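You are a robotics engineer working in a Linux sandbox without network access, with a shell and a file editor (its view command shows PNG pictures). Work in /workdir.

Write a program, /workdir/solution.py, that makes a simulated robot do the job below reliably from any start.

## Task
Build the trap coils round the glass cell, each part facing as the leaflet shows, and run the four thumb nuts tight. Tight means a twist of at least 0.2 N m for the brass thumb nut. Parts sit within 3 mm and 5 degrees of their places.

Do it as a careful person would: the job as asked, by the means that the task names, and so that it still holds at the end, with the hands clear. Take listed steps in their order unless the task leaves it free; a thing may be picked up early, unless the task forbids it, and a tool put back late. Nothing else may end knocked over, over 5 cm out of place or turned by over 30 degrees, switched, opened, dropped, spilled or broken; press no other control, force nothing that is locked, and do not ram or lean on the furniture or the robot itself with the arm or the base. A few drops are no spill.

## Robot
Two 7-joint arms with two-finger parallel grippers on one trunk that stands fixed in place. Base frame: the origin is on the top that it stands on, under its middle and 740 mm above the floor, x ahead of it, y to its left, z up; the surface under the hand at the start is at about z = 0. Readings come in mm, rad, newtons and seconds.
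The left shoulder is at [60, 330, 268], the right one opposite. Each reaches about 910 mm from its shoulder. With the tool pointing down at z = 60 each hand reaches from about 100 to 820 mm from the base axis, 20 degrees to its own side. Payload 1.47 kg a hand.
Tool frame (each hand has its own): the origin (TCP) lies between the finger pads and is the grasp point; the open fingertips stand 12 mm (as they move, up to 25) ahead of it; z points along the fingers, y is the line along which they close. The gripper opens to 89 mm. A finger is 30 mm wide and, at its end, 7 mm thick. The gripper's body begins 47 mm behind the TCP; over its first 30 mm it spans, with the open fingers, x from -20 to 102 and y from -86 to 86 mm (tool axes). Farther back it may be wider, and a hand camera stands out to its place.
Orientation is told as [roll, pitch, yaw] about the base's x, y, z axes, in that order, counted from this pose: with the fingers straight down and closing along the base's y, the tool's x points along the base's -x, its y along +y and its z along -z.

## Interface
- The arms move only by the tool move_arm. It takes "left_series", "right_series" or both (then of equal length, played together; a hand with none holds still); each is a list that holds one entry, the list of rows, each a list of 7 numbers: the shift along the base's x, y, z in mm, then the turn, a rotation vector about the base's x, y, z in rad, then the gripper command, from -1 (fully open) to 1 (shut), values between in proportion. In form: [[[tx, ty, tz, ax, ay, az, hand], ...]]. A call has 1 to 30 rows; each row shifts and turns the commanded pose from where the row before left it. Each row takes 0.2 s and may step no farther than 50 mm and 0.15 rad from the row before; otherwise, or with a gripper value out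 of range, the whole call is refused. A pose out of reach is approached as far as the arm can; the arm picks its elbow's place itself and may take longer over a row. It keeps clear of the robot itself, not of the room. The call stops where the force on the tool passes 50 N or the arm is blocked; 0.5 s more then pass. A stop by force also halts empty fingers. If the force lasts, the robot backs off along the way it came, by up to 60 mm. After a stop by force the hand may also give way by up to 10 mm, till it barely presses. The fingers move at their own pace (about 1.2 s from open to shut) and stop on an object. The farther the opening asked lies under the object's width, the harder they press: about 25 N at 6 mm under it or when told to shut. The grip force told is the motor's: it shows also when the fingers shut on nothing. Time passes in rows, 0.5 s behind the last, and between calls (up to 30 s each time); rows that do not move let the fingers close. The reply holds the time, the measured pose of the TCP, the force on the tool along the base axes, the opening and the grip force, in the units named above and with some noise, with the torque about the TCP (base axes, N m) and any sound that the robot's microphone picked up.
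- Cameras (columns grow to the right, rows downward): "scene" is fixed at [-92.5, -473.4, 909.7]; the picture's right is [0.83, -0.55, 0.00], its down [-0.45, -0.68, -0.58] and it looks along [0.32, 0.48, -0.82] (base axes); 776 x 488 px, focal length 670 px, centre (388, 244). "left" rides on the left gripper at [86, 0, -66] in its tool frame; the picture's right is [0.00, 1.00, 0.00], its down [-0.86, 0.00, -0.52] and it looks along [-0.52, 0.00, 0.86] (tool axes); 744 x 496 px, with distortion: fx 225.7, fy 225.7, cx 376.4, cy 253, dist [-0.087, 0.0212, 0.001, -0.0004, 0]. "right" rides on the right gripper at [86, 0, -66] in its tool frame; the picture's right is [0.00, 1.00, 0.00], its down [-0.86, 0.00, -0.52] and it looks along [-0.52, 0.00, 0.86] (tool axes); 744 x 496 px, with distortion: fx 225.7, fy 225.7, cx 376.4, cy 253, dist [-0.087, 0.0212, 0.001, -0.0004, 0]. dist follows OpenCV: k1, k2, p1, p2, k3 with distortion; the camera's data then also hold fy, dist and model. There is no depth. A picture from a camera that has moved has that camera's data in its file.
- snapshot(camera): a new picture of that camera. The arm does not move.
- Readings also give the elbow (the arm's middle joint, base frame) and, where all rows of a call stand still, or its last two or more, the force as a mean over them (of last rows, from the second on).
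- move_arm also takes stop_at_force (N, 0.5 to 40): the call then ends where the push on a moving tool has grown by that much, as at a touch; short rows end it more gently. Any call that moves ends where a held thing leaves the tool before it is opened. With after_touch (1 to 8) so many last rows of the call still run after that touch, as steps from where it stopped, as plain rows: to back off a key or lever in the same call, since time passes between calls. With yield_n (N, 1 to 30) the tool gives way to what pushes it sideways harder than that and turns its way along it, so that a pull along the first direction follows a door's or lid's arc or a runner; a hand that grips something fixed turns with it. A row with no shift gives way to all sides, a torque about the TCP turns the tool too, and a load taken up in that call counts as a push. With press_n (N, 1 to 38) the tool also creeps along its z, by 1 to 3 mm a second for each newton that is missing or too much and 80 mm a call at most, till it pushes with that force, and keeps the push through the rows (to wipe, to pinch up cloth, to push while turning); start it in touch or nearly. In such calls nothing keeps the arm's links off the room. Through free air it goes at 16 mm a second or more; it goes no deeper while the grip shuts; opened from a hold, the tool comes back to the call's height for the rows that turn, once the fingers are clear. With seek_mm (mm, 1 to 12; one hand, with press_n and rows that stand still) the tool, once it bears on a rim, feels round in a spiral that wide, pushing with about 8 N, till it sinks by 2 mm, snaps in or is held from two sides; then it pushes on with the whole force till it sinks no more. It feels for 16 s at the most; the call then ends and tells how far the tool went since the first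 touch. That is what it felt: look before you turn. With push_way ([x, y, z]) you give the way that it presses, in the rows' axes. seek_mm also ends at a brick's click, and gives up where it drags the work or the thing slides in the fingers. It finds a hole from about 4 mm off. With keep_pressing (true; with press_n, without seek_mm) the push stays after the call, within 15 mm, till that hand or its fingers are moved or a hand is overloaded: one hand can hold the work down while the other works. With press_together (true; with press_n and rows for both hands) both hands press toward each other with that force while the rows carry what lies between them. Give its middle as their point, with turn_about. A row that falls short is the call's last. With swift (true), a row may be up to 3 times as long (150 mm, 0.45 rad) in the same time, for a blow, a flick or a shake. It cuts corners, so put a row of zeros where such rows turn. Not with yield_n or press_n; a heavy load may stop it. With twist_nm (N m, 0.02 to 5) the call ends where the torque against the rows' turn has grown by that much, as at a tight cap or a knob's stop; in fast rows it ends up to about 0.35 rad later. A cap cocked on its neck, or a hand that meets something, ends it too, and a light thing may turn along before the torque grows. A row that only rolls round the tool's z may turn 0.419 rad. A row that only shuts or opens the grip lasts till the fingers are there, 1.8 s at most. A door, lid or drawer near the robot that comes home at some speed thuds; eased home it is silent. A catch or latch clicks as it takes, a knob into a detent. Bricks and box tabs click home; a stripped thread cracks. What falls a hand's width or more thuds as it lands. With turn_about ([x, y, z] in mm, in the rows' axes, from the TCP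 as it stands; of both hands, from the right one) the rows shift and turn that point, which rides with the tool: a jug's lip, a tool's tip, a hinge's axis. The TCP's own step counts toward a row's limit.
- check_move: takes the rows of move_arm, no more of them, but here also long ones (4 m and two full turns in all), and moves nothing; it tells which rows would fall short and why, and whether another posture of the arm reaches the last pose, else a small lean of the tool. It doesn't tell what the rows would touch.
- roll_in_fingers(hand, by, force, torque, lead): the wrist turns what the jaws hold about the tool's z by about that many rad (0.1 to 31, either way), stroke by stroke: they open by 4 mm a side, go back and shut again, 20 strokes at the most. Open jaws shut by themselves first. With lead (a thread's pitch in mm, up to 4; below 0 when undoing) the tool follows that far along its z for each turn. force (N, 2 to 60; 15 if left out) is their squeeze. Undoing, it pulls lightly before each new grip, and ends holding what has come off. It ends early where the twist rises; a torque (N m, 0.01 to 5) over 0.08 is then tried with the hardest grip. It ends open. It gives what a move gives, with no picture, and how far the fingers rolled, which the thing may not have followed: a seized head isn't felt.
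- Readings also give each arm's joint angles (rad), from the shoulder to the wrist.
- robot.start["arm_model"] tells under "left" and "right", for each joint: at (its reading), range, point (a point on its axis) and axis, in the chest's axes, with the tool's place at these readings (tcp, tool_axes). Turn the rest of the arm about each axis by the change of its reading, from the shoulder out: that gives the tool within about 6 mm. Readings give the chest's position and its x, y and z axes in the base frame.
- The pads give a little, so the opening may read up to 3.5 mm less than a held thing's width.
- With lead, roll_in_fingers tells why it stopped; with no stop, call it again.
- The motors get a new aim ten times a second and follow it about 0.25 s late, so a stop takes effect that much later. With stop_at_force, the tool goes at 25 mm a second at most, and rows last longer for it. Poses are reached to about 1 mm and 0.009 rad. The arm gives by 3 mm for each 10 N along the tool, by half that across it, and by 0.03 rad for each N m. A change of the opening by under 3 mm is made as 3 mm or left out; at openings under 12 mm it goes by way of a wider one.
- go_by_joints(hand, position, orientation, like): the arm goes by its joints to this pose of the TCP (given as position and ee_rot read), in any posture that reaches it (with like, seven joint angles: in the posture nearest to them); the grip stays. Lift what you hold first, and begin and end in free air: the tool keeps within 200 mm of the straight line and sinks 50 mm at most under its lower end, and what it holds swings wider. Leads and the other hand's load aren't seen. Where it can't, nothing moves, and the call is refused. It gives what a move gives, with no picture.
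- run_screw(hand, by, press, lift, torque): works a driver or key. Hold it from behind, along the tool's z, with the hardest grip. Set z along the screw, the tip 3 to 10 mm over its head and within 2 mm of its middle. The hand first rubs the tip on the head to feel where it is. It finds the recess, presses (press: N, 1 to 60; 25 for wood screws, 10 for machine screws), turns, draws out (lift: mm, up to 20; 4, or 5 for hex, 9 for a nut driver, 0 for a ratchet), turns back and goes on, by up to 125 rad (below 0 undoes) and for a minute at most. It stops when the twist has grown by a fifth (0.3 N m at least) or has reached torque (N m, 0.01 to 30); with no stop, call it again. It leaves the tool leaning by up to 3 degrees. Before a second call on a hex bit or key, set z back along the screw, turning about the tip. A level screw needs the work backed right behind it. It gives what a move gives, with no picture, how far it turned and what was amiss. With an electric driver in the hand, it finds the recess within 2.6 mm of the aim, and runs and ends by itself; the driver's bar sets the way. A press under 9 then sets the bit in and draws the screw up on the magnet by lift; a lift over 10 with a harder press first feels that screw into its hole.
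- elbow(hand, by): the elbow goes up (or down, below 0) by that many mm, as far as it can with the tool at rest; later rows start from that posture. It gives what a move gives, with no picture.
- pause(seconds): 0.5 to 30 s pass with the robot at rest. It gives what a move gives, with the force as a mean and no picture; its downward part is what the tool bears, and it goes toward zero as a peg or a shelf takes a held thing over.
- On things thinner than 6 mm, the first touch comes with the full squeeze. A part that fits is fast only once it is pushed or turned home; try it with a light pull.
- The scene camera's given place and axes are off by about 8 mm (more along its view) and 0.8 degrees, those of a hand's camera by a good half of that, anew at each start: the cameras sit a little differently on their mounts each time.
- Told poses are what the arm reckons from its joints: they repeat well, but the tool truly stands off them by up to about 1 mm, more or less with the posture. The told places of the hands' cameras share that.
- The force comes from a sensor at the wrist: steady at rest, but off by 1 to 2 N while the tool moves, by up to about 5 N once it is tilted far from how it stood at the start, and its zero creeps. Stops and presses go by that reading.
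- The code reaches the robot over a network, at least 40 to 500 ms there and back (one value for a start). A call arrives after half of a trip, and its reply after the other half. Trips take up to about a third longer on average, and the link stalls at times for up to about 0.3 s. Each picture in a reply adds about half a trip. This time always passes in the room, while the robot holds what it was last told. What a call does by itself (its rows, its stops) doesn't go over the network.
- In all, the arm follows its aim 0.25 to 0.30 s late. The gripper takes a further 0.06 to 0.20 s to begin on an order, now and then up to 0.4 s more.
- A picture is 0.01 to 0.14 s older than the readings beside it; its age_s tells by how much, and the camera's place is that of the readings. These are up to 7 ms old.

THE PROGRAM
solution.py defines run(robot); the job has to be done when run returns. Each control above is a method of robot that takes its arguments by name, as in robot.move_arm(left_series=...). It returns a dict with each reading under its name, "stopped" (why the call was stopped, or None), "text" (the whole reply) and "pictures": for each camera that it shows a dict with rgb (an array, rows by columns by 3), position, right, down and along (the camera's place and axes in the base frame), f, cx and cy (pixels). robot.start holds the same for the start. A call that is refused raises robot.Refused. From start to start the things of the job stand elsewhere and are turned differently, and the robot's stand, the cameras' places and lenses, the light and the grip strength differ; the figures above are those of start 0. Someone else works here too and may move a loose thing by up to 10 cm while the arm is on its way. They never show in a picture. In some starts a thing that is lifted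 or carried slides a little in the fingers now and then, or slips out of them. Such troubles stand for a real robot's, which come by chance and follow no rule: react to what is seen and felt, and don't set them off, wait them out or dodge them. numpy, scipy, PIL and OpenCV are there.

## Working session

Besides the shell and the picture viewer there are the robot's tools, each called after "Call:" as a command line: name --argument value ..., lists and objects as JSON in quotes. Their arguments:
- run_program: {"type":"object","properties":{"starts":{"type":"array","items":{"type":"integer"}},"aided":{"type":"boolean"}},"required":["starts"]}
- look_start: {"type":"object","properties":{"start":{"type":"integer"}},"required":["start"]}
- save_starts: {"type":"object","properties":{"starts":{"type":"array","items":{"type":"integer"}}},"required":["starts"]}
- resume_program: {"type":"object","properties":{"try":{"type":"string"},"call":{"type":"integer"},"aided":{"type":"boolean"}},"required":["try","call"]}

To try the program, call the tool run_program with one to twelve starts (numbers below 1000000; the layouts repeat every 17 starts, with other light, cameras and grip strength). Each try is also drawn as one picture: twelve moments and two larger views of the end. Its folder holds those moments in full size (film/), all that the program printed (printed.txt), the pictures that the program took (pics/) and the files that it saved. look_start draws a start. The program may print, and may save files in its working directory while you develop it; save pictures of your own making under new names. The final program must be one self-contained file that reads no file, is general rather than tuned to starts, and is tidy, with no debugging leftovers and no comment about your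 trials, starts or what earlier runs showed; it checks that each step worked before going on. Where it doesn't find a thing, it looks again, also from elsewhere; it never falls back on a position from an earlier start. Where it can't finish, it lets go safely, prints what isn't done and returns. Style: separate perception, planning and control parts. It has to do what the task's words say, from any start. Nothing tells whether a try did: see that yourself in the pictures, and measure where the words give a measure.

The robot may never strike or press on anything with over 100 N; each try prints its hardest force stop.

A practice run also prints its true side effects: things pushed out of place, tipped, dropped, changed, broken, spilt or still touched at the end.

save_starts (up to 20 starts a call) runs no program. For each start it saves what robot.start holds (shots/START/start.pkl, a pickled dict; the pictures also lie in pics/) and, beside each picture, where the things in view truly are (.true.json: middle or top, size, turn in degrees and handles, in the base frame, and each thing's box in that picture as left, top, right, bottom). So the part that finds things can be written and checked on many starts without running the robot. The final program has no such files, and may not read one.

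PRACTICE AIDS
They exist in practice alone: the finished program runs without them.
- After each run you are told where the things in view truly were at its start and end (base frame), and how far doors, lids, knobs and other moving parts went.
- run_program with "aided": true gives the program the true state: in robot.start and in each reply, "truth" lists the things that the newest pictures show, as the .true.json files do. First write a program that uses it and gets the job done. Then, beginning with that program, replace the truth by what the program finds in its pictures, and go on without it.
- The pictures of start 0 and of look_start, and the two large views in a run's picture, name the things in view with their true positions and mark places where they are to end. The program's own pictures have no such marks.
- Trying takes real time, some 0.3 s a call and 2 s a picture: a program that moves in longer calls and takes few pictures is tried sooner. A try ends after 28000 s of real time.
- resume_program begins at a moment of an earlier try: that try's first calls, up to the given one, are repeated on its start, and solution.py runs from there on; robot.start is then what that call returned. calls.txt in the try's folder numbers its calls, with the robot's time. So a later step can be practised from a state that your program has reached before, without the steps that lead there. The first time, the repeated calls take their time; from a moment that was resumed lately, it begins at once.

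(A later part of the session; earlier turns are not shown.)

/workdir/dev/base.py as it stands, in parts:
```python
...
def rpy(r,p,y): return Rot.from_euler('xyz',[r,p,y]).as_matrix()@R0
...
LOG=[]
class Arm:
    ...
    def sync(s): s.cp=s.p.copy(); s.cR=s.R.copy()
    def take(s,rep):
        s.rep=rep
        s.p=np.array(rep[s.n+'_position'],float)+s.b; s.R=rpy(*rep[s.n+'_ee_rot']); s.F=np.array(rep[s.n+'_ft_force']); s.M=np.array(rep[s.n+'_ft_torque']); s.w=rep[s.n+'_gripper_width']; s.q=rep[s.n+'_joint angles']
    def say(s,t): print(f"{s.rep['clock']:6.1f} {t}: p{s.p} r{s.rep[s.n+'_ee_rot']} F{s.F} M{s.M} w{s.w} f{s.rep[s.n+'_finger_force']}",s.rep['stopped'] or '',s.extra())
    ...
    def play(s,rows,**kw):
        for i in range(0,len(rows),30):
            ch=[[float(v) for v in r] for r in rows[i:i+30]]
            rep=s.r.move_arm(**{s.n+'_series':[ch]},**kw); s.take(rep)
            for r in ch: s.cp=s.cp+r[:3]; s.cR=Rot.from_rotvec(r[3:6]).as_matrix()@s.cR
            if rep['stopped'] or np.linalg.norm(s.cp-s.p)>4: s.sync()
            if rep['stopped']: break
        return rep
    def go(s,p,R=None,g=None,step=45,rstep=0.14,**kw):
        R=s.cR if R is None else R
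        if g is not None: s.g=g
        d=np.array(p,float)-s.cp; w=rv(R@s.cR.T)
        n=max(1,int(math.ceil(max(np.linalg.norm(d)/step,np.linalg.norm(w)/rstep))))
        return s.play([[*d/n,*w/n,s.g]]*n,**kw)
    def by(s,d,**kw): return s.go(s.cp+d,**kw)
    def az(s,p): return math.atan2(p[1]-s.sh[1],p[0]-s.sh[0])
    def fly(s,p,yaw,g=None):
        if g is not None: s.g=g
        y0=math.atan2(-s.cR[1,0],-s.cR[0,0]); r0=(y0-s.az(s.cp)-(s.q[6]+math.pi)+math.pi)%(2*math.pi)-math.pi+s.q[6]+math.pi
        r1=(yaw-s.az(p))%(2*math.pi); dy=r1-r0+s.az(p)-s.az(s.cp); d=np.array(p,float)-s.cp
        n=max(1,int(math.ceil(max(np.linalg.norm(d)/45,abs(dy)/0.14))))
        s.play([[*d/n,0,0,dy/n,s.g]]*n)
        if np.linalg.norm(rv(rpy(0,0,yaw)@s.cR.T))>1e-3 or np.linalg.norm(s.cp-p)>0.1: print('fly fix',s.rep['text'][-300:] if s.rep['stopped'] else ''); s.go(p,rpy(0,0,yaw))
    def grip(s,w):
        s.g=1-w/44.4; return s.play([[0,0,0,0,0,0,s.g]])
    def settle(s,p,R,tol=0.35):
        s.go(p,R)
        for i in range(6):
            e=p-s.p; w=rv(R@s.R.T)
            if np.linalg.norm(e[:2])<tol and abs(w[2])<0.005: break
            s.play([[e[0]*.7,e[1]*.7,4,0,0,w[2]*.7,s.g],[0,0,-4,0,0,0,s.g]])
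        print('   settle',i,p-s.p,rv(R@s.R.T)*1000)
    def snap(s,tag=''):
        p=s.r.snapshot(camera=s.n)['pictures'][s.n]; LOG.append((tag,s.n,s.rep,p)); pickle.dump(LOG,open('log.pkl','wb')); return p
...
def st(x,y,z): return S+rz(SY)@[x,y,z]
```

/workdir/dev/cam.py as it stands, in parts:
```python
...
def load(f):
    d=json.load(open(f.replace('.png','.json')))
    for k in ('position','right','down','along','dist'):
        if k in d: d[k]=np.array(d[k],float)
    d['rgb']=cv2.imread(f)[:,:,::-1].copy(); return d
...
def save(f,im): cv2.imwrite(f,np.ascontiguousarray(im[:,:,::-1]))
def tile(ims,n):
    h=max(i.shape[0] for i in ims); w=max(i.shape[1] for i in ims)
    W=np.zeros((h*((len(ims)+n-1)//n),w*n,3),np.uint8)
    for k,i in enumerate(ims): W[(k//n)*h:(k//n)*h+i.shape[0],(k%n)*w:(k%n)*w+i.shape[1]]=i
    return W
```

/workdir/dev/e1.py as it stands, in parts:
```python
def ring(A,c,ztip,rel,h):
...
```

Call:
run_program --starts '[4]'

```text
start 4: the program ran to its end; ended at 103 s after 70 calls; force stops 0; side effects: none; picture: runs/007_start4/film.png
truly, at the start (base frame, mm): coil stand middle [385.0, 97.0, 57.0], turned -90.0 degrees; copper cooling plate middle [228.0, 279.0, 4.0], turned 11.0 degrees; red coil middle [276.0, -92.0, 10.0], turned -75.0 degrees; glass vacuum cell middle [248.0, 458.0, 22.0], turned 83.0 degrees; blue coil middle [430.0, -77.0, 10.0], turned -134.0 degrees; copper cooling plate middle [405.0, 345.0, 4.0], turned -92.0 degrees; black spacer middle [399.0, -294.0, 37.0], turned -158.0 degrees; black spacer middle [184.0, -172.0, 29.0], turned -98.0 degrees; black spacer middle [250.0, -334.0, 29.0], turned -23.0 degrees; black spacer middle [448.0, -351.0, 29.0], turned 1.0 degrees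; brass thumb nut middle [185.0, 74.0, 8.0], turned -90.0 degrees; brass thumb nut middle [415.0, -225.0, 16.0], turned -13.0 degrees; brass thumb nut middle [128.0, -227.0, 8.0], turned -53.0 degrees; brass thumb nut middle [238.0, -203.0, 8.0], turned -78.0 degrees; peg board middle [390.0, -243.0, 12.0], turned -94.0 degrees; coil leaflet middle [619.0, 90.0, 133.0], turned -90.0 degrees
truly, at the end (base frame, mm): coil stand middle [385.0, 97.0, 57.0], turned -90.0 degrees; copper cooling plate middle [228.0, 279.0, 4.0], turned 11.0 degrees; red coil middle [364.0, 92.0, 39.0], turned -90.0 degrees; glass vacuum cell middle [403.0, 97.0, 71.0], turned -90.0 degrees; blue coil middle [430.0, -77.0, 10.0], turned -134.0 degrees; copper cooling plate middle [364.0, 102.0, 25.0], turned -90.0 degrees; black spacer middle [399.0, -294.0, 37.0], turned -158.0 degrees; black spacer middle [184.0, -172.0, 29.0], turned -98.0 degrees; black spacer middle [250.0, -334.0, 29.0], turned -23.0 degrees; black spacer middle [448.0, -351.0, 29.0], turned 1.0 degrees; brass thumb nut middle [185.0, 74.0, 8.0], turned -90.0 degrees; brass thumb nut middle [415.0, -225.0, 16.0], turned -13.0 degrees; brass thumb nut middle [128.0, -227.0, 8.0], turned -53.0 degrees; brass thumb nut middle [238.0, -203.0, 8.0], turned -78.0 degrees; peg board middle [390.0, -243.0, 12.0], turned -94.0 degrees
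36.9  95.7  46.9] r[-0.004, 0.002, 1.574] F[0.1 0.  0. ] M[0.   0.02 0.01] w41.2 f0.1  
  27.8 out: p[337.2  96.5 200.7] r[-0.005, 0.002, 1.576] F[0.1 0.2 0.1] M[-0.01  0.02  0.01] w41.2 f0.1  
fly fix 
fly fix 
   settle 1 [-0.   -0.23  0.8 ] [1.89 4.63 3.51]
  44.7 down: p[249.2 -93.9  25. ] r[0.004, -0.003, -1.316] F[ 0.2 -0.5 -0.1] M[0.06 0.03 0.  ] w41.2 f0.0  
  46.0 grip: p[248.9 -93.9  25.1] r[0.004, -0.003, -1.316] F[-0.8 -0.5  0.7] M[0.15 0.01 0.  ] w30.4 f28.4  
  47.3 lift: p[249.1 -94.1  45.3] r[0.0, -0.004, -1.316] F[-0.1 -0.2 -3.5] M[ 0.01  0.1  -0.01] w30.4 f27.6  
  48.8 up: p[248.3 -94.1 198.8] r[0.0, -0.003, -1.314] F[-0.4  0.3 -3.8] M[-0.04  0.04  0.01] w30.4 f27.8  
   settle 1 [-0.26  0.02  1.6 ] [-2.01  3.99  2.92]
  52.8 hover: p[337.2  96.6 141.8] r[0.004, 0.002, -1.569] F[-0.1 -0.4 -3.2] M[0.05 0.08 0.  ] w30.4 f27.7  
  55.1 enter: p[337.1  97.  127.7] r[0.003, 0.002, -1.567] F[-0.4 -0.3 -3.7] M[0.05 0.05 0.01] w30.4 f27.5  
  59.2 slide: p[337.1  97.1  54. ] r[0.003, 0.0, -1.567] F[-0.5  0.2 -2. ] M[0.17 0.12 0.03] w30.4 f27.6 stopped in row 17 (right hand): the force on the tool changed by as much as was asked; the commanded pose now lies on the row's line, as far along as the tool got {'stopped in row 17 (right hand)': "the force on the tool changed by as much as was asked; the commanded pose now lies on the row's line, as far along as the tool got"}
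  60.7 open: p[337.2  97.1  54. ] r[0.003, 0.0, -1.567] F[-0.1 -0.4  0.1] M[ 0.04 -0.01  0.01] w41.2 f0.0  
  62.2 out: p[337.1  96.9 199.7] r[0.005, 0.002, -1.567] F[ 0.  -0.4  0. ] M[ 0.04 -0.01  0.01] w41.2 f0.1  
fly fix 
   settle 1 [ 0.   -0.14 -0.1 ] [ 2.72 -2.37  2.48]
  77.4 grip: p[213.4 462.9  36.8] r[0.002, -0.001, 3.016] F[ 0.  -0.2  0.2] M[ 0.   -0.01  0.01] w30.0 f28.0  
  79.2 up: p[213.3 463.1 199.9] r[0.004, -0.003, 3.016] F[ 0.   0.  -2.2] M[0.   0.04 0.01] w30.0 f27.9  
   settle 5 [-0.66 -0.1   0.  ] [-5.   -0.03 -4.29]
  92.4 hover: p[438.9  97.2  93.6] r[0.005, 0.0, 0.009] F[ 0.2 -0.1 -2.4] M[0.03 0.   0.01] w30.0 f28.0  
  94.2 enter: p[439.2  97.3  90.7] r[0.005, 0.0, 0.009] F[ 0.  -0.2 -1.8] M[ 0.02 -0.05  0.01] w30.0 f27.8 stopped in row 5 (left hand): the force on the tool changed by as much as was asked; the commanded pose now lies on the row's line, as far along as the tool got {'stopped in row 5 (left hand)': "the force on the tool changed by as much as was asked; the commanded pose now lies on the row's line, as far along as the tool got"}
fly fix
```

```bash
cd /workdir/dev; head -12 ../runs/007_start4/printed.txt | cut -c1-150; tail -3 ../runs/007_start4/calls.txt; python3 -c "
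from cam import *
import pickle
log=pickle.load(open('../runs/007_start4/log.pkl','rb'))
print([ (i,l[0]) for i,l in enumerate(log)])
save('/tmp/a.png',tile([log[i][3]['rgb'][60:440,130:620] for i in (1,2,3,7,8,11,12,13,14)],3))
"
```

```text
   settle 2 [ 0.19  0.08 -0.8 ] [ 0.93 -2.03 -1.71]
   9.7 down: p[378.  339.6  25.7] r[0.002, 0.001, 1.539] F[0.2 0.  0.2] M[ 0.    0.03 -0.01] w40.7 f0.2  
  10.9 grip: p[378.2 339.6  26. ] r[0.0, 0.002, 1.539] F[0.1 0.1 0.8] M[ 0.14  0.03 -0.02] w30.4 f27.9  
  12.2 lift: p[377.8 339.6  46.4] r[0.005, 0.002, 1.539] F[ 0.2  0.2 -4. ] M[-0.03  0.14  0.  ] w30.4 f27.8  
  13.7 up: p[377.7 339.5 200.6] r[0.003, 0.002, 1.538] F[ 0.3  0.2 -4.2] M[-0.03  0.16  0.  ] w30.4 f27.9  
   settle 1 [-0.06  0.32 -0.6 ] [-0.01  2.   -0.49]
  17.9 hover: p[337.   96.3 143.2] r[-0.002, 0.0, 1.576] F[ 0.1  0.  -4. ] M[-0.01  0.12  0.  ] w30.4 f28.2  
  20.2 enter: p[336.6  96.5 129.6] r[-0.002, 0.0, 1.574] F[ 0.2  0.  -4. ] M[0.   0.14 0.01] w30.4 f27.9  
  24.6 slide: p[336.9  95.8  46.8] r[-0.004, 0.002, 1.576] F[-0.2  0.4 -2.6] M[-0.05 -0.01  0.04] w30.4 f28.0 stopped in row 18 (left hand): the force
  26.1 open: p[336.9  95.7  46.9] r[-0.004, 0.002, 1.574] F[0.1 0.  0. ] M[0.   0.02 0.01] w41.2 f0.1  
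  27.8 out: p[337.2  96.5 200.7] r[-0.005, 0.002, 1.576] F[0.1 0.2 0.1] M[-0.01  0.02  0.01] w41.2 f0.1  
fly fix 
68 97.2 s snapshot
69 100.9 s move_arm
70 102.5 s move_arm
[(0, 'grip'), (1, 'up'), (2, 'hover'), (3, 'seat'), (4, 'out'), (5, 'grip'), (6, 'up'), (7, 'hover'), (8, 'seat'), (9, 'out'), (10, 'grip'), (11, 'up'), (12, 'hover'), (13, 'seat'), (14, 'out')]
```

View /tmp/a.png

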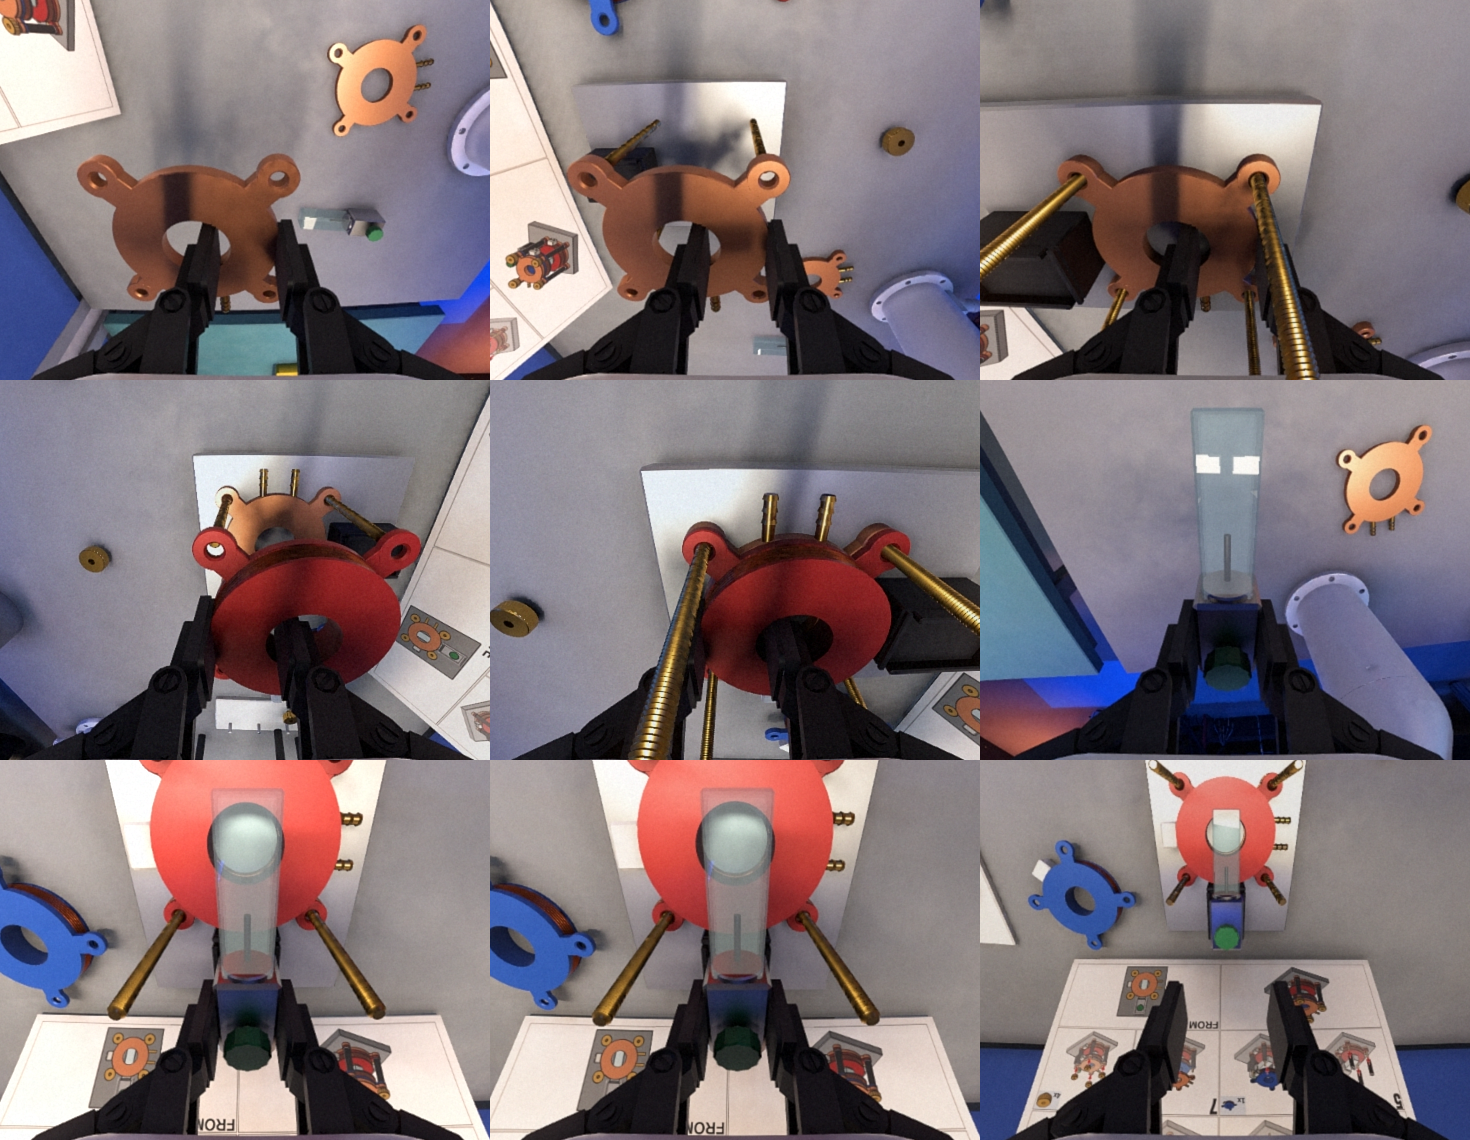

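```bash
cd /workdir
cat >> dev/e1.py <<'EOF'
def spacer(A,c,z0,rod,yaw,yaw2):
    p=np.array([c[0],c[1],z0+38+25.])
    A.fly([p[0],p[1],200],yaw,1-36/44.4); A.settle(p+[0,0,25],rpy(0,0,yaw),.5); A.snap('above'); A.go(p,step=8,stop_at_force=5)
    A.grip(0); A.say('grip'); A.go([p[0],p[1],200]); A.say('up'); A.snap('up')
    q=st(*rod,114+63+3)
    A.fly([q[0],q[1],200],yaw2); A.settle(q,rpy(0,0,yaw2)); A.snap('hover')
    A.by([0,0,-14],step=2,stop_at_force=4); A.say('enter')
    if A.rep['stopped']:
        A.play([[0,0,0,0,0,0,A.g]]*2,press_n=8,seek_mm=3); A.sync(); A.say('seek'); print(A.rep['text'][-400:])
    A.by([0,0,-80],step=5,stop_at_force=6); A.say('slide')
    A.grip(26); A.go([A.cp[0],A.cp[1],200])
def nut(A,c,z0,rod,yaw,yaw2):
    p=np.array([c[0],c[1],z0+4+24.8])
    A.fly([p[0],p[1],200],yaw,1-44/44.4); A.settle(p+[0,0,16],rpy(0,0,yaw),.5); A.snap('above'); A.go(p,step=8,stop_at_force=5)
    A.grip(0); A.say('grip'); A.go([p[0],p[1],200]); A.say('up'); A.snap('up')
    q=st(*rod,114+28.8+3)
    A.fly([q[0],q[1],200],yaw2); A.settle(q,rpy(0,0,yaw2)); A.snap('hover')
    A.by([0,0,-14],step=1,stop_at_force=4); A.say('enter'); A.snap('on')
def run(robot):
    L=Arm(robot,'left',(0.6,0.1,0)); Rr=Arm(robot,'right',(-0.6,1.0,0))
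    spacer(Rr,(399,-294),8,(-40,40),1.57,3.14)
    spacer(Rr,(184,-172),0,(-40,-40),3.14,3.14)
    spacer(Rr,(250,-334),0,(40,40),3.14,3.14)
    spacer(Rr,(448,-351),0,(40,-40),1.57,3.14)
    ring(Rr,(433.15,-73.26,-134.36),2,0,19)
    Rr.fly([300,-480,300],1.5)
    ring(L,(234.81,280.01,11.44),1.2,math.pi,8)
    L.fly([300,480,300],1.5)
    nut(Rr,(238,-203),0,(40,-40),3.14,3.14)
EOF
cat dev/base.py dev/e1.py > solution.py; sed -i 's/s.rep\[.stopped.\] or ..,s.extra())/str(s.rep["stopped"] or "")[:22],s.extra())/; s/k.startswith((.left.,.right.,.chest.))/k.startswith(("left","right","chest","stopped"))/; s/>1e-3 or np.linalg.norm(s.cp-p)>0.1: print/>2e-2 or np.linalg.norm(s.cp-p)>0.1: print/' dev/base.py;  cat dev/base.py dev/e1.py > solution.py
```

```text
(no output)
```

Call:
resume_program --try "runs/007_start4" --call 70

```text
start 4: the program crashed; ended at 118 s after 13 calls; force stops 0; side effects: tc spacer0 is still touched; picture: runs/008_start4/film.png
truly, at the start (base frame, mm): coil stand middle [385.0, 97.0, 57.0], turned -90.0 degrees; copper cooling plate middle [228.0, 279.0, 4.0], turned 11.0 degrees; red coil middle [276.0, -92.0, 10.0], turned -75.0 degrees; glass vacuum cell middle [248.0, 458.0, 22.0], turned 83.0 degrees; blue coil middle [430.0, -77.0, 10.0], turned -134.0 degrees; copper cooling plate middle [405.0, 345.0, 4.0], turned -92.0 degrees; black spacer middle [399.0, -294.0, 37.0], turned -158.0 degrees; black spacer middle [184.0, -172.0, 29.0], turned -98.0 degrees; black spacer middle [250.0, -334.0, 29.0], turned -23.0 degrees; black spacer middle [448.0, -351.0, 29.0], turned 1.0 degrees; brass thumb nut middle [185.0, 74.0, 8.0], turned -90.0 degrees; brass thumb nut middle [415.0, -225.0, 16.0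], turned -13.0 degrees; brass thumb nut middle [128.0, -227.0, 8.0], turned -53.0 degrees; brass thumb nut middle [238.0, -203.0, 8.0], turned -78.0 degrees; peg board middle [390.0, -243.0, 12.0], turned -94.0 degrees; coil leaflet middle [619.0, 90.0, 133.0], turned -90.0 degrees
truly, at the end (base frame, mm): coil stand middle [385.0, 97.0, 57.0], turned -90.0 degrees; copper cooling plate middle [228.0, 279.0, 4.0], turned 11.0 degrees; red coil middle [364.0, 92.0, 39.0], turned -90.0 degrees; glass vacuum cell middle [403.0, 97.0, 71.0], turned -90.0 degrees; blue coil middle [430.0, -77.0, 10.0], turned -134.0 degrees; copper cooling plate middle [364.0, 102.0, 25.0], turned -90.0 degrees; black spacer middle [401.0, -132.0, 166.0], turned 100.0 degrees; black spacer middle [250.0, -334.0, 29.0], turned -23.0 degrees; black spacer middle [448.0, -351.0, 29.0], turned 1.0 degrees; brass thumb nut middle [185.0, 74.0, 8.0], turned -90.0 degrees; brass thumb nut middle [415.0, -225.0, 16.0], turned -13.0 degrees; brass thumb nut middle [238.0, -203.0, 8.0], turned -78.0 degrees; peg board middle [390.0, -243.0, 12.0], turned -94.0 degrees; coil leaflet middle [619.0, 90.0, 133.0], turned -90.0 degrees
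   settle 1 [ 0.1 -0.4  0.2] [ 4.  0. -2.]
 110.1 grip: p[ 398.9 -293.7   70.9] r[0.0, 0.006, 1.572] F[ 0.3 -0.3 -0.4] M[0.04 0.04 0.  ] w14.8 f27.9  
 111.4 up: p[ 398.9 -293.2  200. ] r[0.0, 0.0, 1.569] F[ 0.6 -0.7  0.2] M[0.1  0.07 0.  ] w14.8 f27.3  
fly fix 
Traceback (most recent call last):
  File "solution.py", line 98, in run
    spacer(Rr,(399,-294),8,(-40,40),1.57,3.14)
    ~~~~~~^^^^^^^^^^^^^^^^^^^^^^^^^^^^^^^^^^^^
  File "solution.py", line 83, in spacer
    A.fly([q[0],q[1],200],yaw2); A.settle(q,rpy(0,0,yaw2)); A.snap('hover')
                                 ~~~~~~~~^^^^^^^^^^^^^^^^^
  File "solution.py", line 50, in settle
    s.play([[e[0]*.7,e[1]*.7,4,0,0,w[2]*.7,s.g],[0,0,-4,0,0,0,s.g]])
    ~~~~~~^^^^^^^^^^^^^^^^^^^^^^^^^^^^^^^^^^^^^^^^^^^^^^^^^^^^^^^^^^
  File "solution.py", line 23, in play
    rep=s.r.move_arm(**{s.n+'_series':[ch]},**kw); s.take(rep)
Refused: row 1 steps farther than a row can; nothing moved
```

```bash
cd /workdir; cat runs/008_start4/calls.txt | tail -14; ls runs/008_start4 runs/008_start4/film
```

```text
69 100.9 s move_arm
70 102.5 s move_arm
71 104.4 s move_arm
72 105.7 s move_arm
73 106.7 s move_arm
74 106.9 s snapshot
75 108.6 s move_arm
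76 110.1 s move_arm
77 111.4 s move_arm
78 111.5 s snapshot
79 115.3 s move_arm
80 116.2 s move_arm
81 117.0 s move_arm
82 117.9 s move_arm
runs/008_start4:
calls.txt
film
film.png
log.pkl
pics
printed.txt
solution.py

runs/008_start4/film:
00_0s.png
01_12s.png
02_18s.png
03_31s.png
04_46s.png
05_59s.png
06_68s.png
07_79s.png
08_90s.png
09_101s.png
10_107s.png
11_118s.png
```

View /workdir/runs/008_start4/film.png

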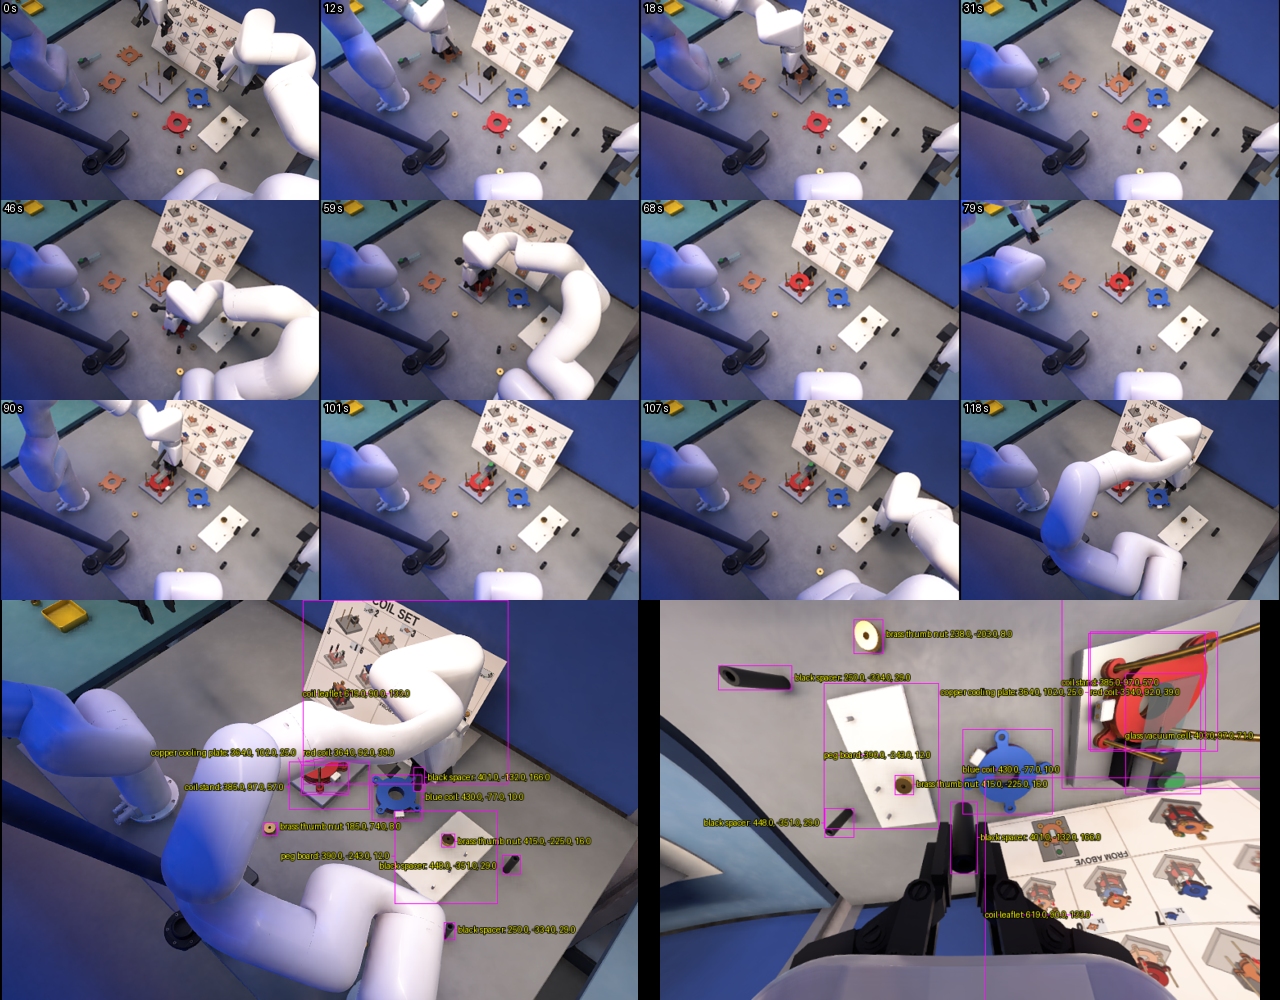

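```bash
cd /workdir; python3 - <<'EOF'
s=open('dev/base.py').read()
s=s.replace("r0=(y0-s.az(s.cp)-(s.q[6]+math.pi)+math.pi)%(2*math.pi)-math.pi+s.q[6]+math.pi","j=s.q[6]*(1 if s.n=='left' else -1); r0=(y0-s.az(s.cp)-j)%(2*math.pi)+j")
open('dev/base.py','w').write(s)
EOF
cat dev/base.py dev/e1.py > solution.py
```

```text
(no output)
```

Call:
resume_program --try "runs/007_start4" --call 70

```text
start 4: the program ran to its end; ended at 278 s after 124 calls; force stops 0; side effects: tc nut3 is still touched; picture: runs/009_start4/film.png
truly, at the start (base frame, mm): coil stand middle [385.0, 97.0, 57.0], turned -90.0 degrees; copper cooling plate middle [228.0, 279.0, 4.0], turned 11.0 degrees; red coil middle [276.0, -92.0, 10.0], turned -75.0 degrees; glass vacuum cell middle [248.0, 458.0, 22.0], turned 83.0 degrees; blue coil middle [430.0, -77.0, 10.0], turned -134.0 degrees; copper cooling plate middle [405.0, 345.0, 4.0], turned -92.0 degrees; black spacer middle [399.0, -294.0, 37.0], turned -158.0 degrees; black spacer middle [184.0, -172.0, 29.0], turned -98.0 degrees; black spacer middle [250.0, -334.0, 29.0], turned -23.0 degrees; black spacer middle [448.0, -351.0, 29.0], turned 1.0 degrees; brass thumb nut middle [185.0, 74.0, 8.0], turned -90.0 degrees; brass thumb nut middle [415.0, -225.0, 16.0], turned -13.0 degrees; brass thumb nut middle [128.0, -227.0, 8.0], turned -53.0 degrees; brass thumb nut middle [238.0, -203.0, 8.0], turned -78.0 degrees; peg board middle [390.0, -243.0, 12.0], turned -94.0 degrees; coil leaflet middle [619.0, 90.0, 133.0], turned -90.0 degrees
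truly, at the end (base frame, mm): coil stand middle [385.0, 96.0, 57.0], turned -90.0 degrees; copper cooling plate middle [364.0, 102.0, 101.0], turned -90.0 degrees; red coil middle [364.0, 92.0, 39.0], turned -90.0 degrees; glass vacuum cell middle [403.0, 97.0, 71.0], turned -90.0 degrees; blue coil middle [364.0, 92.0, 88.0], turned -90.0 degrees; copper cooling plate middle [363.0, 102.0, 25.0], turned -90.0 degrees; black spacer middle [403.0, 136.0, 63.0], turned -68.0 degrees; black spacer middle [324.0, 135.0, 63.0], turned -101.0 degrees; black spacer middle [404.0, 56.0, 63.0], turned -23.0 degrees; black spacer middle [323.0, 55.0, 63.0], turned 93.0 degrees; brass thumb nut middle [185.0, 74.0, 8.0], turned -90.0 degrees; brass thumb nut middle [415.0, -225.0, 16.0], turned -13.0 degrees; brass thumb nut middle [128.0, -227.0, 8.0], turned -53.0 degrees; brass thumb nut middle [324.0, 56.0, 118.0], turned -77.0 degrees; coil leaflet middle [619.0, 90.0, 133.0], turned -90.0 degrees; peg board middle [390.0, -243.0, 12.0], turned -94.0 degrees
 26.4] r[-0.001, -0.002, -2.344] F[ 0.5 -0.1  0.3] M[-0.06 -0.09 -0.03] w30.8 f28.1  
 205.4 lift: p[412.5 -54.8  46.1] r[-0.003, -0.003, -2.344] F[ 0.1 -0.3 -4.1] M[0.09 0.07 0.  ] w30.8 f27.4  
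 207.0 up: p[413.1 -55.3 199.4] r[-0.005, -0.003, -2.344] F[-0.1 -0.3 -4.3] M[ 0.11  0.04 -0.01] w30.8 f28.0  
   settle 3 [ 0.14 -0.18 -0.3 ] [ 4.03 -4.98 -1.07]
 214.3 hover: p[336.8  96.8 143.7] r[-0.005, -0.004, -1.565] F[-0.8 -0.5 -3.7] M[ 0.06 -0.03  0.  ] w30.8 f28.7  
 216.6 enter: p[337.   96.6 129.5] r[-0.005, -0.004, -1.565] F[ 0.  -0.6 -3.5] M[0.08 0.1  0.01] w30.8 f28.0  
 218.7 slide: p[336.9  96.8 104.2] r[-0.003, -0.004, -1.565] F[-1.3 -0.2 -2.7] M[ 0.05 -0.01  0.03] w30.8 f27.9 stopped in row 7 (righ 
 220.2 open: p[336.9  96.9 104.2] r[-0.003, -0.002, -1.565] F[-0.2 -0.4  0.2] M[ 0.03 -0.03 -0.01] w41.2 f0.1  
 221.6 out: p[336.5  96.4 200.2] r[-0.003, -0.002, -1.565] F[-0.3 -0.5 -0.2] M[ 0.06 -0.05 -0.02] w41.2 f0.1  
   settle 3 [ 0.27  0.15 -0.1 ] [1.76 1.38 1.07]
 238.5 down: p[239.9 253.5  25.5] r[0.0, 0.001, -2.943] F[0.  0.3 0. ] M[-0.03  0.    0.01] w41.6 f0.1  
 239.8 grip: p[239.7 253.5  25.3] r[0.002, 0.001, -2.943] F[1.  0.2 0.1] M[-0.01 -0.04 -0.05] w30.4 f27.9  
 241.1 lift: p[239.1 253.1  45.2] r[0.005, 0.001, -2.942] F[ 0.2  0.1 -4.3] M[-0.11  0.    0.  ] w30.4 f28.0  
 242.6 up: p[239.6 253.2 199.6] r[0.003, 0.001, -2.942] F[ 0.6  0.2 -4.1] M[-0.11  0.04  0.  ] w30.4 f27.6  
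   settle 2 [-0.26 -0.18  0.4 ] [-3.   -0.01 -0.49]
 249.3 hover: p[337.2  96.8 142.2] r[0.0, -0.003, 1.576] F[ 0.1  0.2 -4. ] M[-0.03  0.12  0.01] w30.4 f27.9  
 251.6 enter: p[337.3  97.1 127.8] r[0.002, -0.003, 1.576] F[ 0.3  0.3 -4.2] M[-0.06  0.13  0.01] w30.4 f28.3  
 253.0 slide: p[337.1  96.2 122. ] r[0.0, -0.001, 1.576] F[ 0.2 -0.1 -2.8] M[-0.03  0.13  0.  ] w30.4 f28.9 stopped in row 4 (left 
 254.3 open: p[336.9  96.6 121.9] r[0.0, -0.001, 1.576] F[ 0.2  0.2 -0.1] M[-0.01  0.04  0.01] w41.2 f0.1  
 255.4 out: p[337.   96.9 200.3] r[-0.002, 0.0, 1.576] F[0.4 0.3 0. ] M[-0.03  0.05  0.  ] w41.2 f0.1  
   settle 3 [-0.2  0.4  0.4] [-2.   -2.   -3.18]
 269.6 grip: p[ 238.1 -203.5   28.3] r[0.0, -0.002, -3.14] F[-0.3 -0.1 -0.1] M[ 0.   -0.05 -0.01] w25.2 f28.1  
 271.1 up: p[ 237.2 -203.4  199.5] r[0.0, -0.002, -3.14] F[-0.8  0.4 -0.4] M[-0.06 -0.13  0.  ] w25.2 f28.5  
   settle 1 [ 0.13 -0.04  0.  ] [ 2.    2.   -3.18]
 277.8 enter: p[324.1  57.2 139.7] r[-0.004, 0.003, -3.14] F[ 1.   1.7 -1.6] M[-0.02 -0.05  0.  ] w25.2 f28.1 stopped in row 6 (righ
```

```bash
cd /workdir; grep -E "enter|slide|seek|grip" runs/009_start4/printed.txt | head -14 | cut -c1-140; tail -1 runs/009_start4/calls.txt
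cat >> dev/e1.py <<'EOF'
def run(robot):
    A=Arm(robot,'right',(-0.6,1.0,0)); A.say('start')
    for k in range(5):
        t=time.time()
        rep=robot.roll_in_fingers(hand='right',by=12.56,force=15,torque=0.3,lead=1.0); A.take(rep); A.sync(); A.say('roll'); print(A.q, round(time.time()-t), [ (k,v) for k,v in rep.items() if 'allow' in k]); A.snap('roll')
EOF
cat dev/base.py dev/e1.py > solution.py
```

```text
 113.3 grip: p[ 398.8 -293.3   70.9] r[0.0, 0.005, 1.573] F[ 0.4 -0.3  0.1] M[0.03 0.06 0.01] w14.8 f27.8  
 121.0 enter: p[403.7 137.2 165.3] r[0.002, 0.002, 3.14] F[ 0.3 -0.7  0.4] M[0.09 0.02 0.  ] w14.8 f27.8  
 124.9 slide: p[404.1 137.5  97.3] r[0.002, 0.002, 3.14] F[ 0.  -0.2  0.6] M[0.15 0.1  0.01] w14.8 f27.8 stopped in row 16 (rig 
 135.6 grip: p[ 183.4 -172.1   63.3] r[0.0, 0.0, 3.14] F[ 0.5 -1.  -0.1] M[0.14 0.05 0.  ] w16.0 f27.9  
 144.1 enter: p[323.3 136.7 166.2] r[0.0, 0.001, 3.14] F[-0.3 -0.5 -0.2] M[ 0.07 -0.05  0.  ] w16.0 f27.6  
 148.0 slide: p[323.4 136.7  97.4] r[-0.001, -0.002, 3.141] F[-1.3  0.4  0.6] M[0.09 0.02 0.01] w15.5 f28.3 stopped in row 16 (rig 
 158.1 grip: p[ 249.5 -334.    62.5] r[-0.002, 0.0, 3.14] F[-0.1 -0.3  0.3] M[ 0.04 -0.03  0.01] w14.8 f28.2  
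 165.7 enter: p[404.3  56.8 165.6] r[-0.002, 0.0, 3.138] F[ 0.1 -0.2 -0.1] M[ 0.05 -0.01  0.  ] w14.8 f27.5  
 169.5 slide: p[404.5  57.2  96.1] r[0.0, 0.0, 3.138] F[ 0.1 -0.2  0.5] M[0.01 0.01 0.  ] w14.8 f27.5 stopped in row 16 (rig 
 182.3 grip: p[ 447.1 -351.6   62.7] r[0.0, 0.003, 1.572] F[-0.3 -0.4  0.2] M[ 0.05 -0.05  0.  ] w16.0 f28.3  
 190.3 enter: p[324.4  56.8 165.5] r[-0.002, 0.007, 3.141] F[ 1.   0.7 -0.3] M[-0.06 -0.01  0.  ] w16.0 f27.7  
 194.1 slide: p[324.5  57.   96.9] r[0.002, 0.004, 3.14] F[0.3 0.4 1.1] M[ 0.03 -0.1   0.  ] w16.0 f27.8 stopped in row 16 (rig 
 203.8 grip: p[413.1 -54.9  26.4] r[-0.001, -0.002, -2.344] F[ 0.5 -0.1  0.3] M[-0.06 -0.09 -0.03] w30.8 f28.1  
 216.6 enter: p[337.   96.6 129.5] r[-0.005, -0.004, -1.565] F[ 0.  -0.6 -3.5] M[0.08 0.1  0.01] w30.8 f28.0  
194 278.0 s snapshot
```

Call:
resume_program --try "runs/009_start4" --call 194

```text
start 4: the program ran to its end; ended at 467 s after 10 calls; force stops 0; side effects: none; picture: runs/010_start4/film.png
truly, at the start (base frame, mm): coil stand middle [385.0, 97.0, 57.0], turned -90.0 degrees; copper cooling plate middle [228.0, 279.0, 4.0], turned 11.0 degrees; red coil middle [276.0, -92.0, 10.0], turned -75.0 degrees; glass vacuum cell middle [248.0, 458.0, 22.0], turned 83.0 degrees; blue coil middle [430.0, -77.0, 10.0], turned -134.0 degrees; copper cooling plate middle [405.0, 345.0, 4.0], turned -92.0 degrees; black spacer middle [399.0, -294.0, 37.0], turned -158.0 degrees; black spacer middle [184.0, -172.0, 29.0], turned -98.0 degrees; black spacer middle [250.0, -334.0, 29.0], turned -23.0 degrees; black spacer middle [448.0, -351.0, 29.0], turned 1.0 degrees; brass thumb nut middle [185.0, 74.0, 8.0], turned -90.0 degrees; brass thumb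 nut middle [415.0, -225.0, 16.0], turned -13.0 degrees; brass thumb nut middle [128.0, -227.0, 8.0], turned -53.0 degrees; brass thumb nut middle [238.0, -203.0, 8.0], turned -78.0 degrees; peg board middle [390.0, -243.0, 12.0], turned -94.0 degrees; coil leaflet middle [619.0, 90.0, 133.0], turned -90.0 degrees
truly, at the end (base frame, mm): coil stand middle [385.0, 96.0, 57.0], turned -90.0 degrees; copper cooling plate middle [364.0, 102.0, 101.0], turned -90.0 degrees; red coil middle [364.0, 92.0, 39.0], turned -90.0 degrees; glass vacuum cell middle [403.0, 97.0, 71.0], turned -89.0 degrees; blue coil middle [364.0, 91.0, 87.0], turned -90.0 degrees; copper cooling plate middle [363.0, 102.0, 25.0], turned -90.0 degrees; black spacer middle [403.0, 136.0, 63.0], turned -68.0 degrees; black spacer middle [324.0, 135.0, 63.0], turned -101.0 degrees; black spacer middle [404.0, 56.0, 63.0], turned -23.0 degrees; black spacer middle [323.0, 55.0, 63.0], turned 93.0 degrees; brass thumb nut middle [185.0, 74.0, 8.0], turned -90.0 degrees; brass thumb nut middle [415.0, -225.0, 16.0], turned -13.0 degrees; brass thumb nut middle [128.0, -227.0, 8.0], turned -53.0 degrees; brass thumb nut middle [324.0, 56.0, 112.0], turned -139.0 degrees; coil leaflet middle [619.0, 90.0, 133.0], turned -90.0 degrees; peg board middle [390.0, -243.0, 12.0], turned -94.0 degrees
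, [-2.02458, 2.05949], [-3.05433, 3.05433], [-0.05236, 3.15905], [-3.05433, 3.05433], [-1.65806, 3.10669], [-3.05433, 3.05433]], 'point': [[60.0, 330.0, 0.0], [60.0, 330.0, 0.0], [-0.1, 378.7, 282.6], [46.2, 358.0, 296.1], [360.3, 208.2, 248.9], [360.3, 208.2, 248.9], [428.3, 174.5, 151.8]], 'axis': [[0.0, 0.0, -1.0], [0.629, 0.7774, 0.0], [0.2052, -0.1661, -0.9645], [0.4215, 0.9044, -0.066], [-0.8393, 0.4166, 0.3493], [0.4446, 0.8957, 0.0001], [0.0009, -0.0005, 1.0]], 'slides': [False, False, False, False, False, False, False], 'tcp': [428.2, 174.6, 2.0], 'tool_axes': [[-1.0, -0.0005, 0.0009], [-0.0005, 1.0, 0.0005], [-0.0009, 0.0005, -1.0]]}, 'right': {'at': [1.40534, -0.5318, -0.89221, 2.26683, -0.42761, 1.25629, -2.41571], 'range': [[-3.05433, 3.05433], [-2.02458, 2.05949], [-3.05433, 3.05433], [-0.05236, 3.15905], [-3.05433, 3.05433], [-1.65806, 3.10669], [-3.05433, 3.05433]], 'point': [[60.0, -330.0, 0.0], [60.0, -330.0, 0.0], [35.5, -476.6, 252.6], [80.5, -455.3, 269.3], [361.7, -248.5, 230.7], [361.7, -248.5, 230.7], [418.5, -197.9, 133.8]], 'axis': [[0.0, 0.0, 1.0], [-0.9864, 0.1647, 0.0], [-0.0835, -0.5002, 0.8619], [-0.5087, 0.7651, 0.3948], [0.7111, 0.6319, -0.3083], [-0.6642, 0.7476, 0.0004], [0.0005, 0.001, -1.0]], 'slides': [False, False, False, False, False, False, False], 'tcp': [418.6, -197.7, -16.0], 'tool_axes': [[-1.0, -0.0005, -0.0005], [-0.0005, 1.0, 0.001], [0.0005, 0.001, -1.0]]}}}
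 330.6 roll: p[323.9  57.1 139.3] r[0.002, -0.004, 3.136] F[-0.4 -0.2 -0.6] M[ 0.02 -0.08 -0.01] w38.4 f0.1  {'fingers rolled': 12.566, 'strokes': 6}
[1.613, 0.138, -0.658, 2.178, 0.113, 0.86, 0.892] 69 []
 384.4 roll: p[324.   57.1 137.9] r[0.007, -0.008, 3.133] F[-0.1 -0.3 -0.4] M[ 0.03 -0.02  0.  ] w38.4 f0.1  {'fingers rolled': 12.566, 'strokes': 6}
[1.613, 0.147, -0.66, 2.173, 0.122, 0.867, 0.887] 93 []
 438.4 roll: p[324.2  57.2 136.4] r[0.016, -0.012, 3.138] F[-0.2 -0.6 -0.5] M[ 0.08 -0.05  0.  ] w38.4 f0.1  {'fingers rolled': 12.566, 'strokes': 6}
[1.588, 0.155, -0.634, 2.164, 0.119, 0.876, 0.885] 121 []
 453.8 roll: p[323.8  57.3 136.3] r[0.014, -0.008, 3.07] F[ 0.  -0.5 -0.2] M[ 0.07 -0.01  0.01] w38.4 f0.2 the twist at the wrist {'fingers rolled': 0.698, 'strokes': 2}
[1.504, 0.143, -0.546, 2.168, 0.098, 0.871, 0.969] 31 []
 466.4 roll: p[324.2  57.1 136.1] r[0.011, -0.01, 2.997] F[ 0.1 -0.6 -0.5] M[0.08 0.01 0.01] w38.8 f0.0 the twist at the wrist {'fingers rolled': 0.017, 'strokes': 2}
[1.489, 0.141, -0.532, 2.171, 0.099, 0.866, 1.04] 23 []
```

```bash
cd /workdir; python3 -c "
import pickle
log=pickle.load(open('runs/010_start4/log.pkl','rb'))
for l in log[2:]: print(l[2]['stopped']); print(l[2]['text'][-330:].split('chest axes')[-1][60:])
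"; for r in 007 009 010; do stat -c '%y %n' runs/${r}_start4/solution.py runs/${r}_start4/printed.txt runs/${r}_start4/film.png; done; sed -i 's/k not in(.clock.,/k not in("arm_model","truth","clock",/' dev/base.py
```

```text
None
s rolled: 12.566
strokes: 6
the twist at the wrist rose to the torque asked for
s rolled: 0.698
strokes: 2
stopped: the twist at the wrist rose to the torque asked for
the twist at the wrist rose to the torque asked for
s rolled: 0.017
strokes: 2
stopped: the twist at the wrist rose to the torque asked for
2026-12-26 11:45:45.998881055 +0000 runs/007_start4/solution.py
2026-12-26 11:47:52.598056320 +0000 runs/007_start4/printed.txt
1970-01-01 00:00:00.000000000 +0000 runs/007_start4/film.png
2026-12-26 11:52:37.964254745 +0000 runs/009_start4/solution.py
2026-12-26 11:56:54.540697933 +0000 runs/009_start4/printed.txt
1970-01-01 00:00:00.000000000 +0000 runs/009_start4/film.png
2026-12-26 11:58:39.458728876 +0000 runs/010_start4/solution.py
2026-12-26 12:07:24.397639681 +0000 runs/010_start4/printed.txt
1970-01-01 00:00:00.000000000 +0000 runs/010_start4/film.png
```

```bash
cd /workdir
cat > dev/e1.py <<'EOF'
def run(robot):
    L=Arm(robot,'left'); Rr=Arm(robot,'right')
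    truth={}
    def note(rep):
        for t in rep.get('truth') or []: truth[(t['name'],tuple(t['centre']))]=t
    def shot(A,tag):
        A.play([[0,0,0,0,0,0,A.g]])
        rep=robot.snapshot(camera=A.n); note(rep); LOG.append((tag,A.n,A.rep,rep['pictures'][A.n]))
    for A in (L,Rr): A.go([A.p[0],A.p[1],max(300,A.p[2])],rpy(0,0,0))
    Rr.fly([330,-560,300],-1.2)
    for A,m in ((L,1),(Rr,-1)):
        P=[(400,150,0),(300,110,90),(280,150,180),(330,480,200),(330,480,270),(420,450,-15)]
        for x,y,yaw in P:
            A.fly([x,m*y,300],m*math.radians(yaw)); shot(A,'survey')
        rings=[t for t in truth.values() if t['size'][1]==99]
        t=min(rings,key=lambda t:np.hypot(t['centre'][0]-330,t['centre'][1]-m*200))
        c=np.array([*t['centre'][:2],140.]); A.fly([*c[:2],300],A.az(c)+3.14)
        for rho in (0.8,2.4,3.9,5.5)[::-m]:
            A.fly(c,A.az(c)+rho); shot(A,'low')
        A.by([0,0,160]); A.fly([330,m*560,300],m*1.2+m*2)
    pickle.dump((LOG,list(truth.values()),robot.start['arm_model']),open('log.pkl','wb'))
    for t in truth.values():
        if t['centre'][0]<70 and t['centre'][1]<0:
            for A in (Rr,L):
              for yaw in (0,1.57,3.14,4.71):
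                c=np.array([*t['centre'][:2],200]); mid=np.array([300,-120,250])
                y0=math.atan2(-A.cR[1,0],-A.cR[0,0]); dy=(yaw-A.az(c))%6.283-(y0-A.az(A.cp))%6.283+A.az(c)-A.az(A.cp)
                t0=time.time()
                r=robot.check_move(**{A.n+'_series':[[[*map(float,mid-A.cp),0,0,dy/2,0],[*map(float,c-mid),0,0,dy/2,0],[0,0,t['centre'][2]*1.5+18-200,0,0,0,0]]]})
                open('check.txt','a').write(f"{t['centre']} {A.n} {yaw} {time.time()-t0:.1f} {({k:v for k,v in r.items() if k not in ('text','truth')})}\n")
EOF
cat dev/base.py dev/e1.py > solution.py
```

```text
(no output)
```

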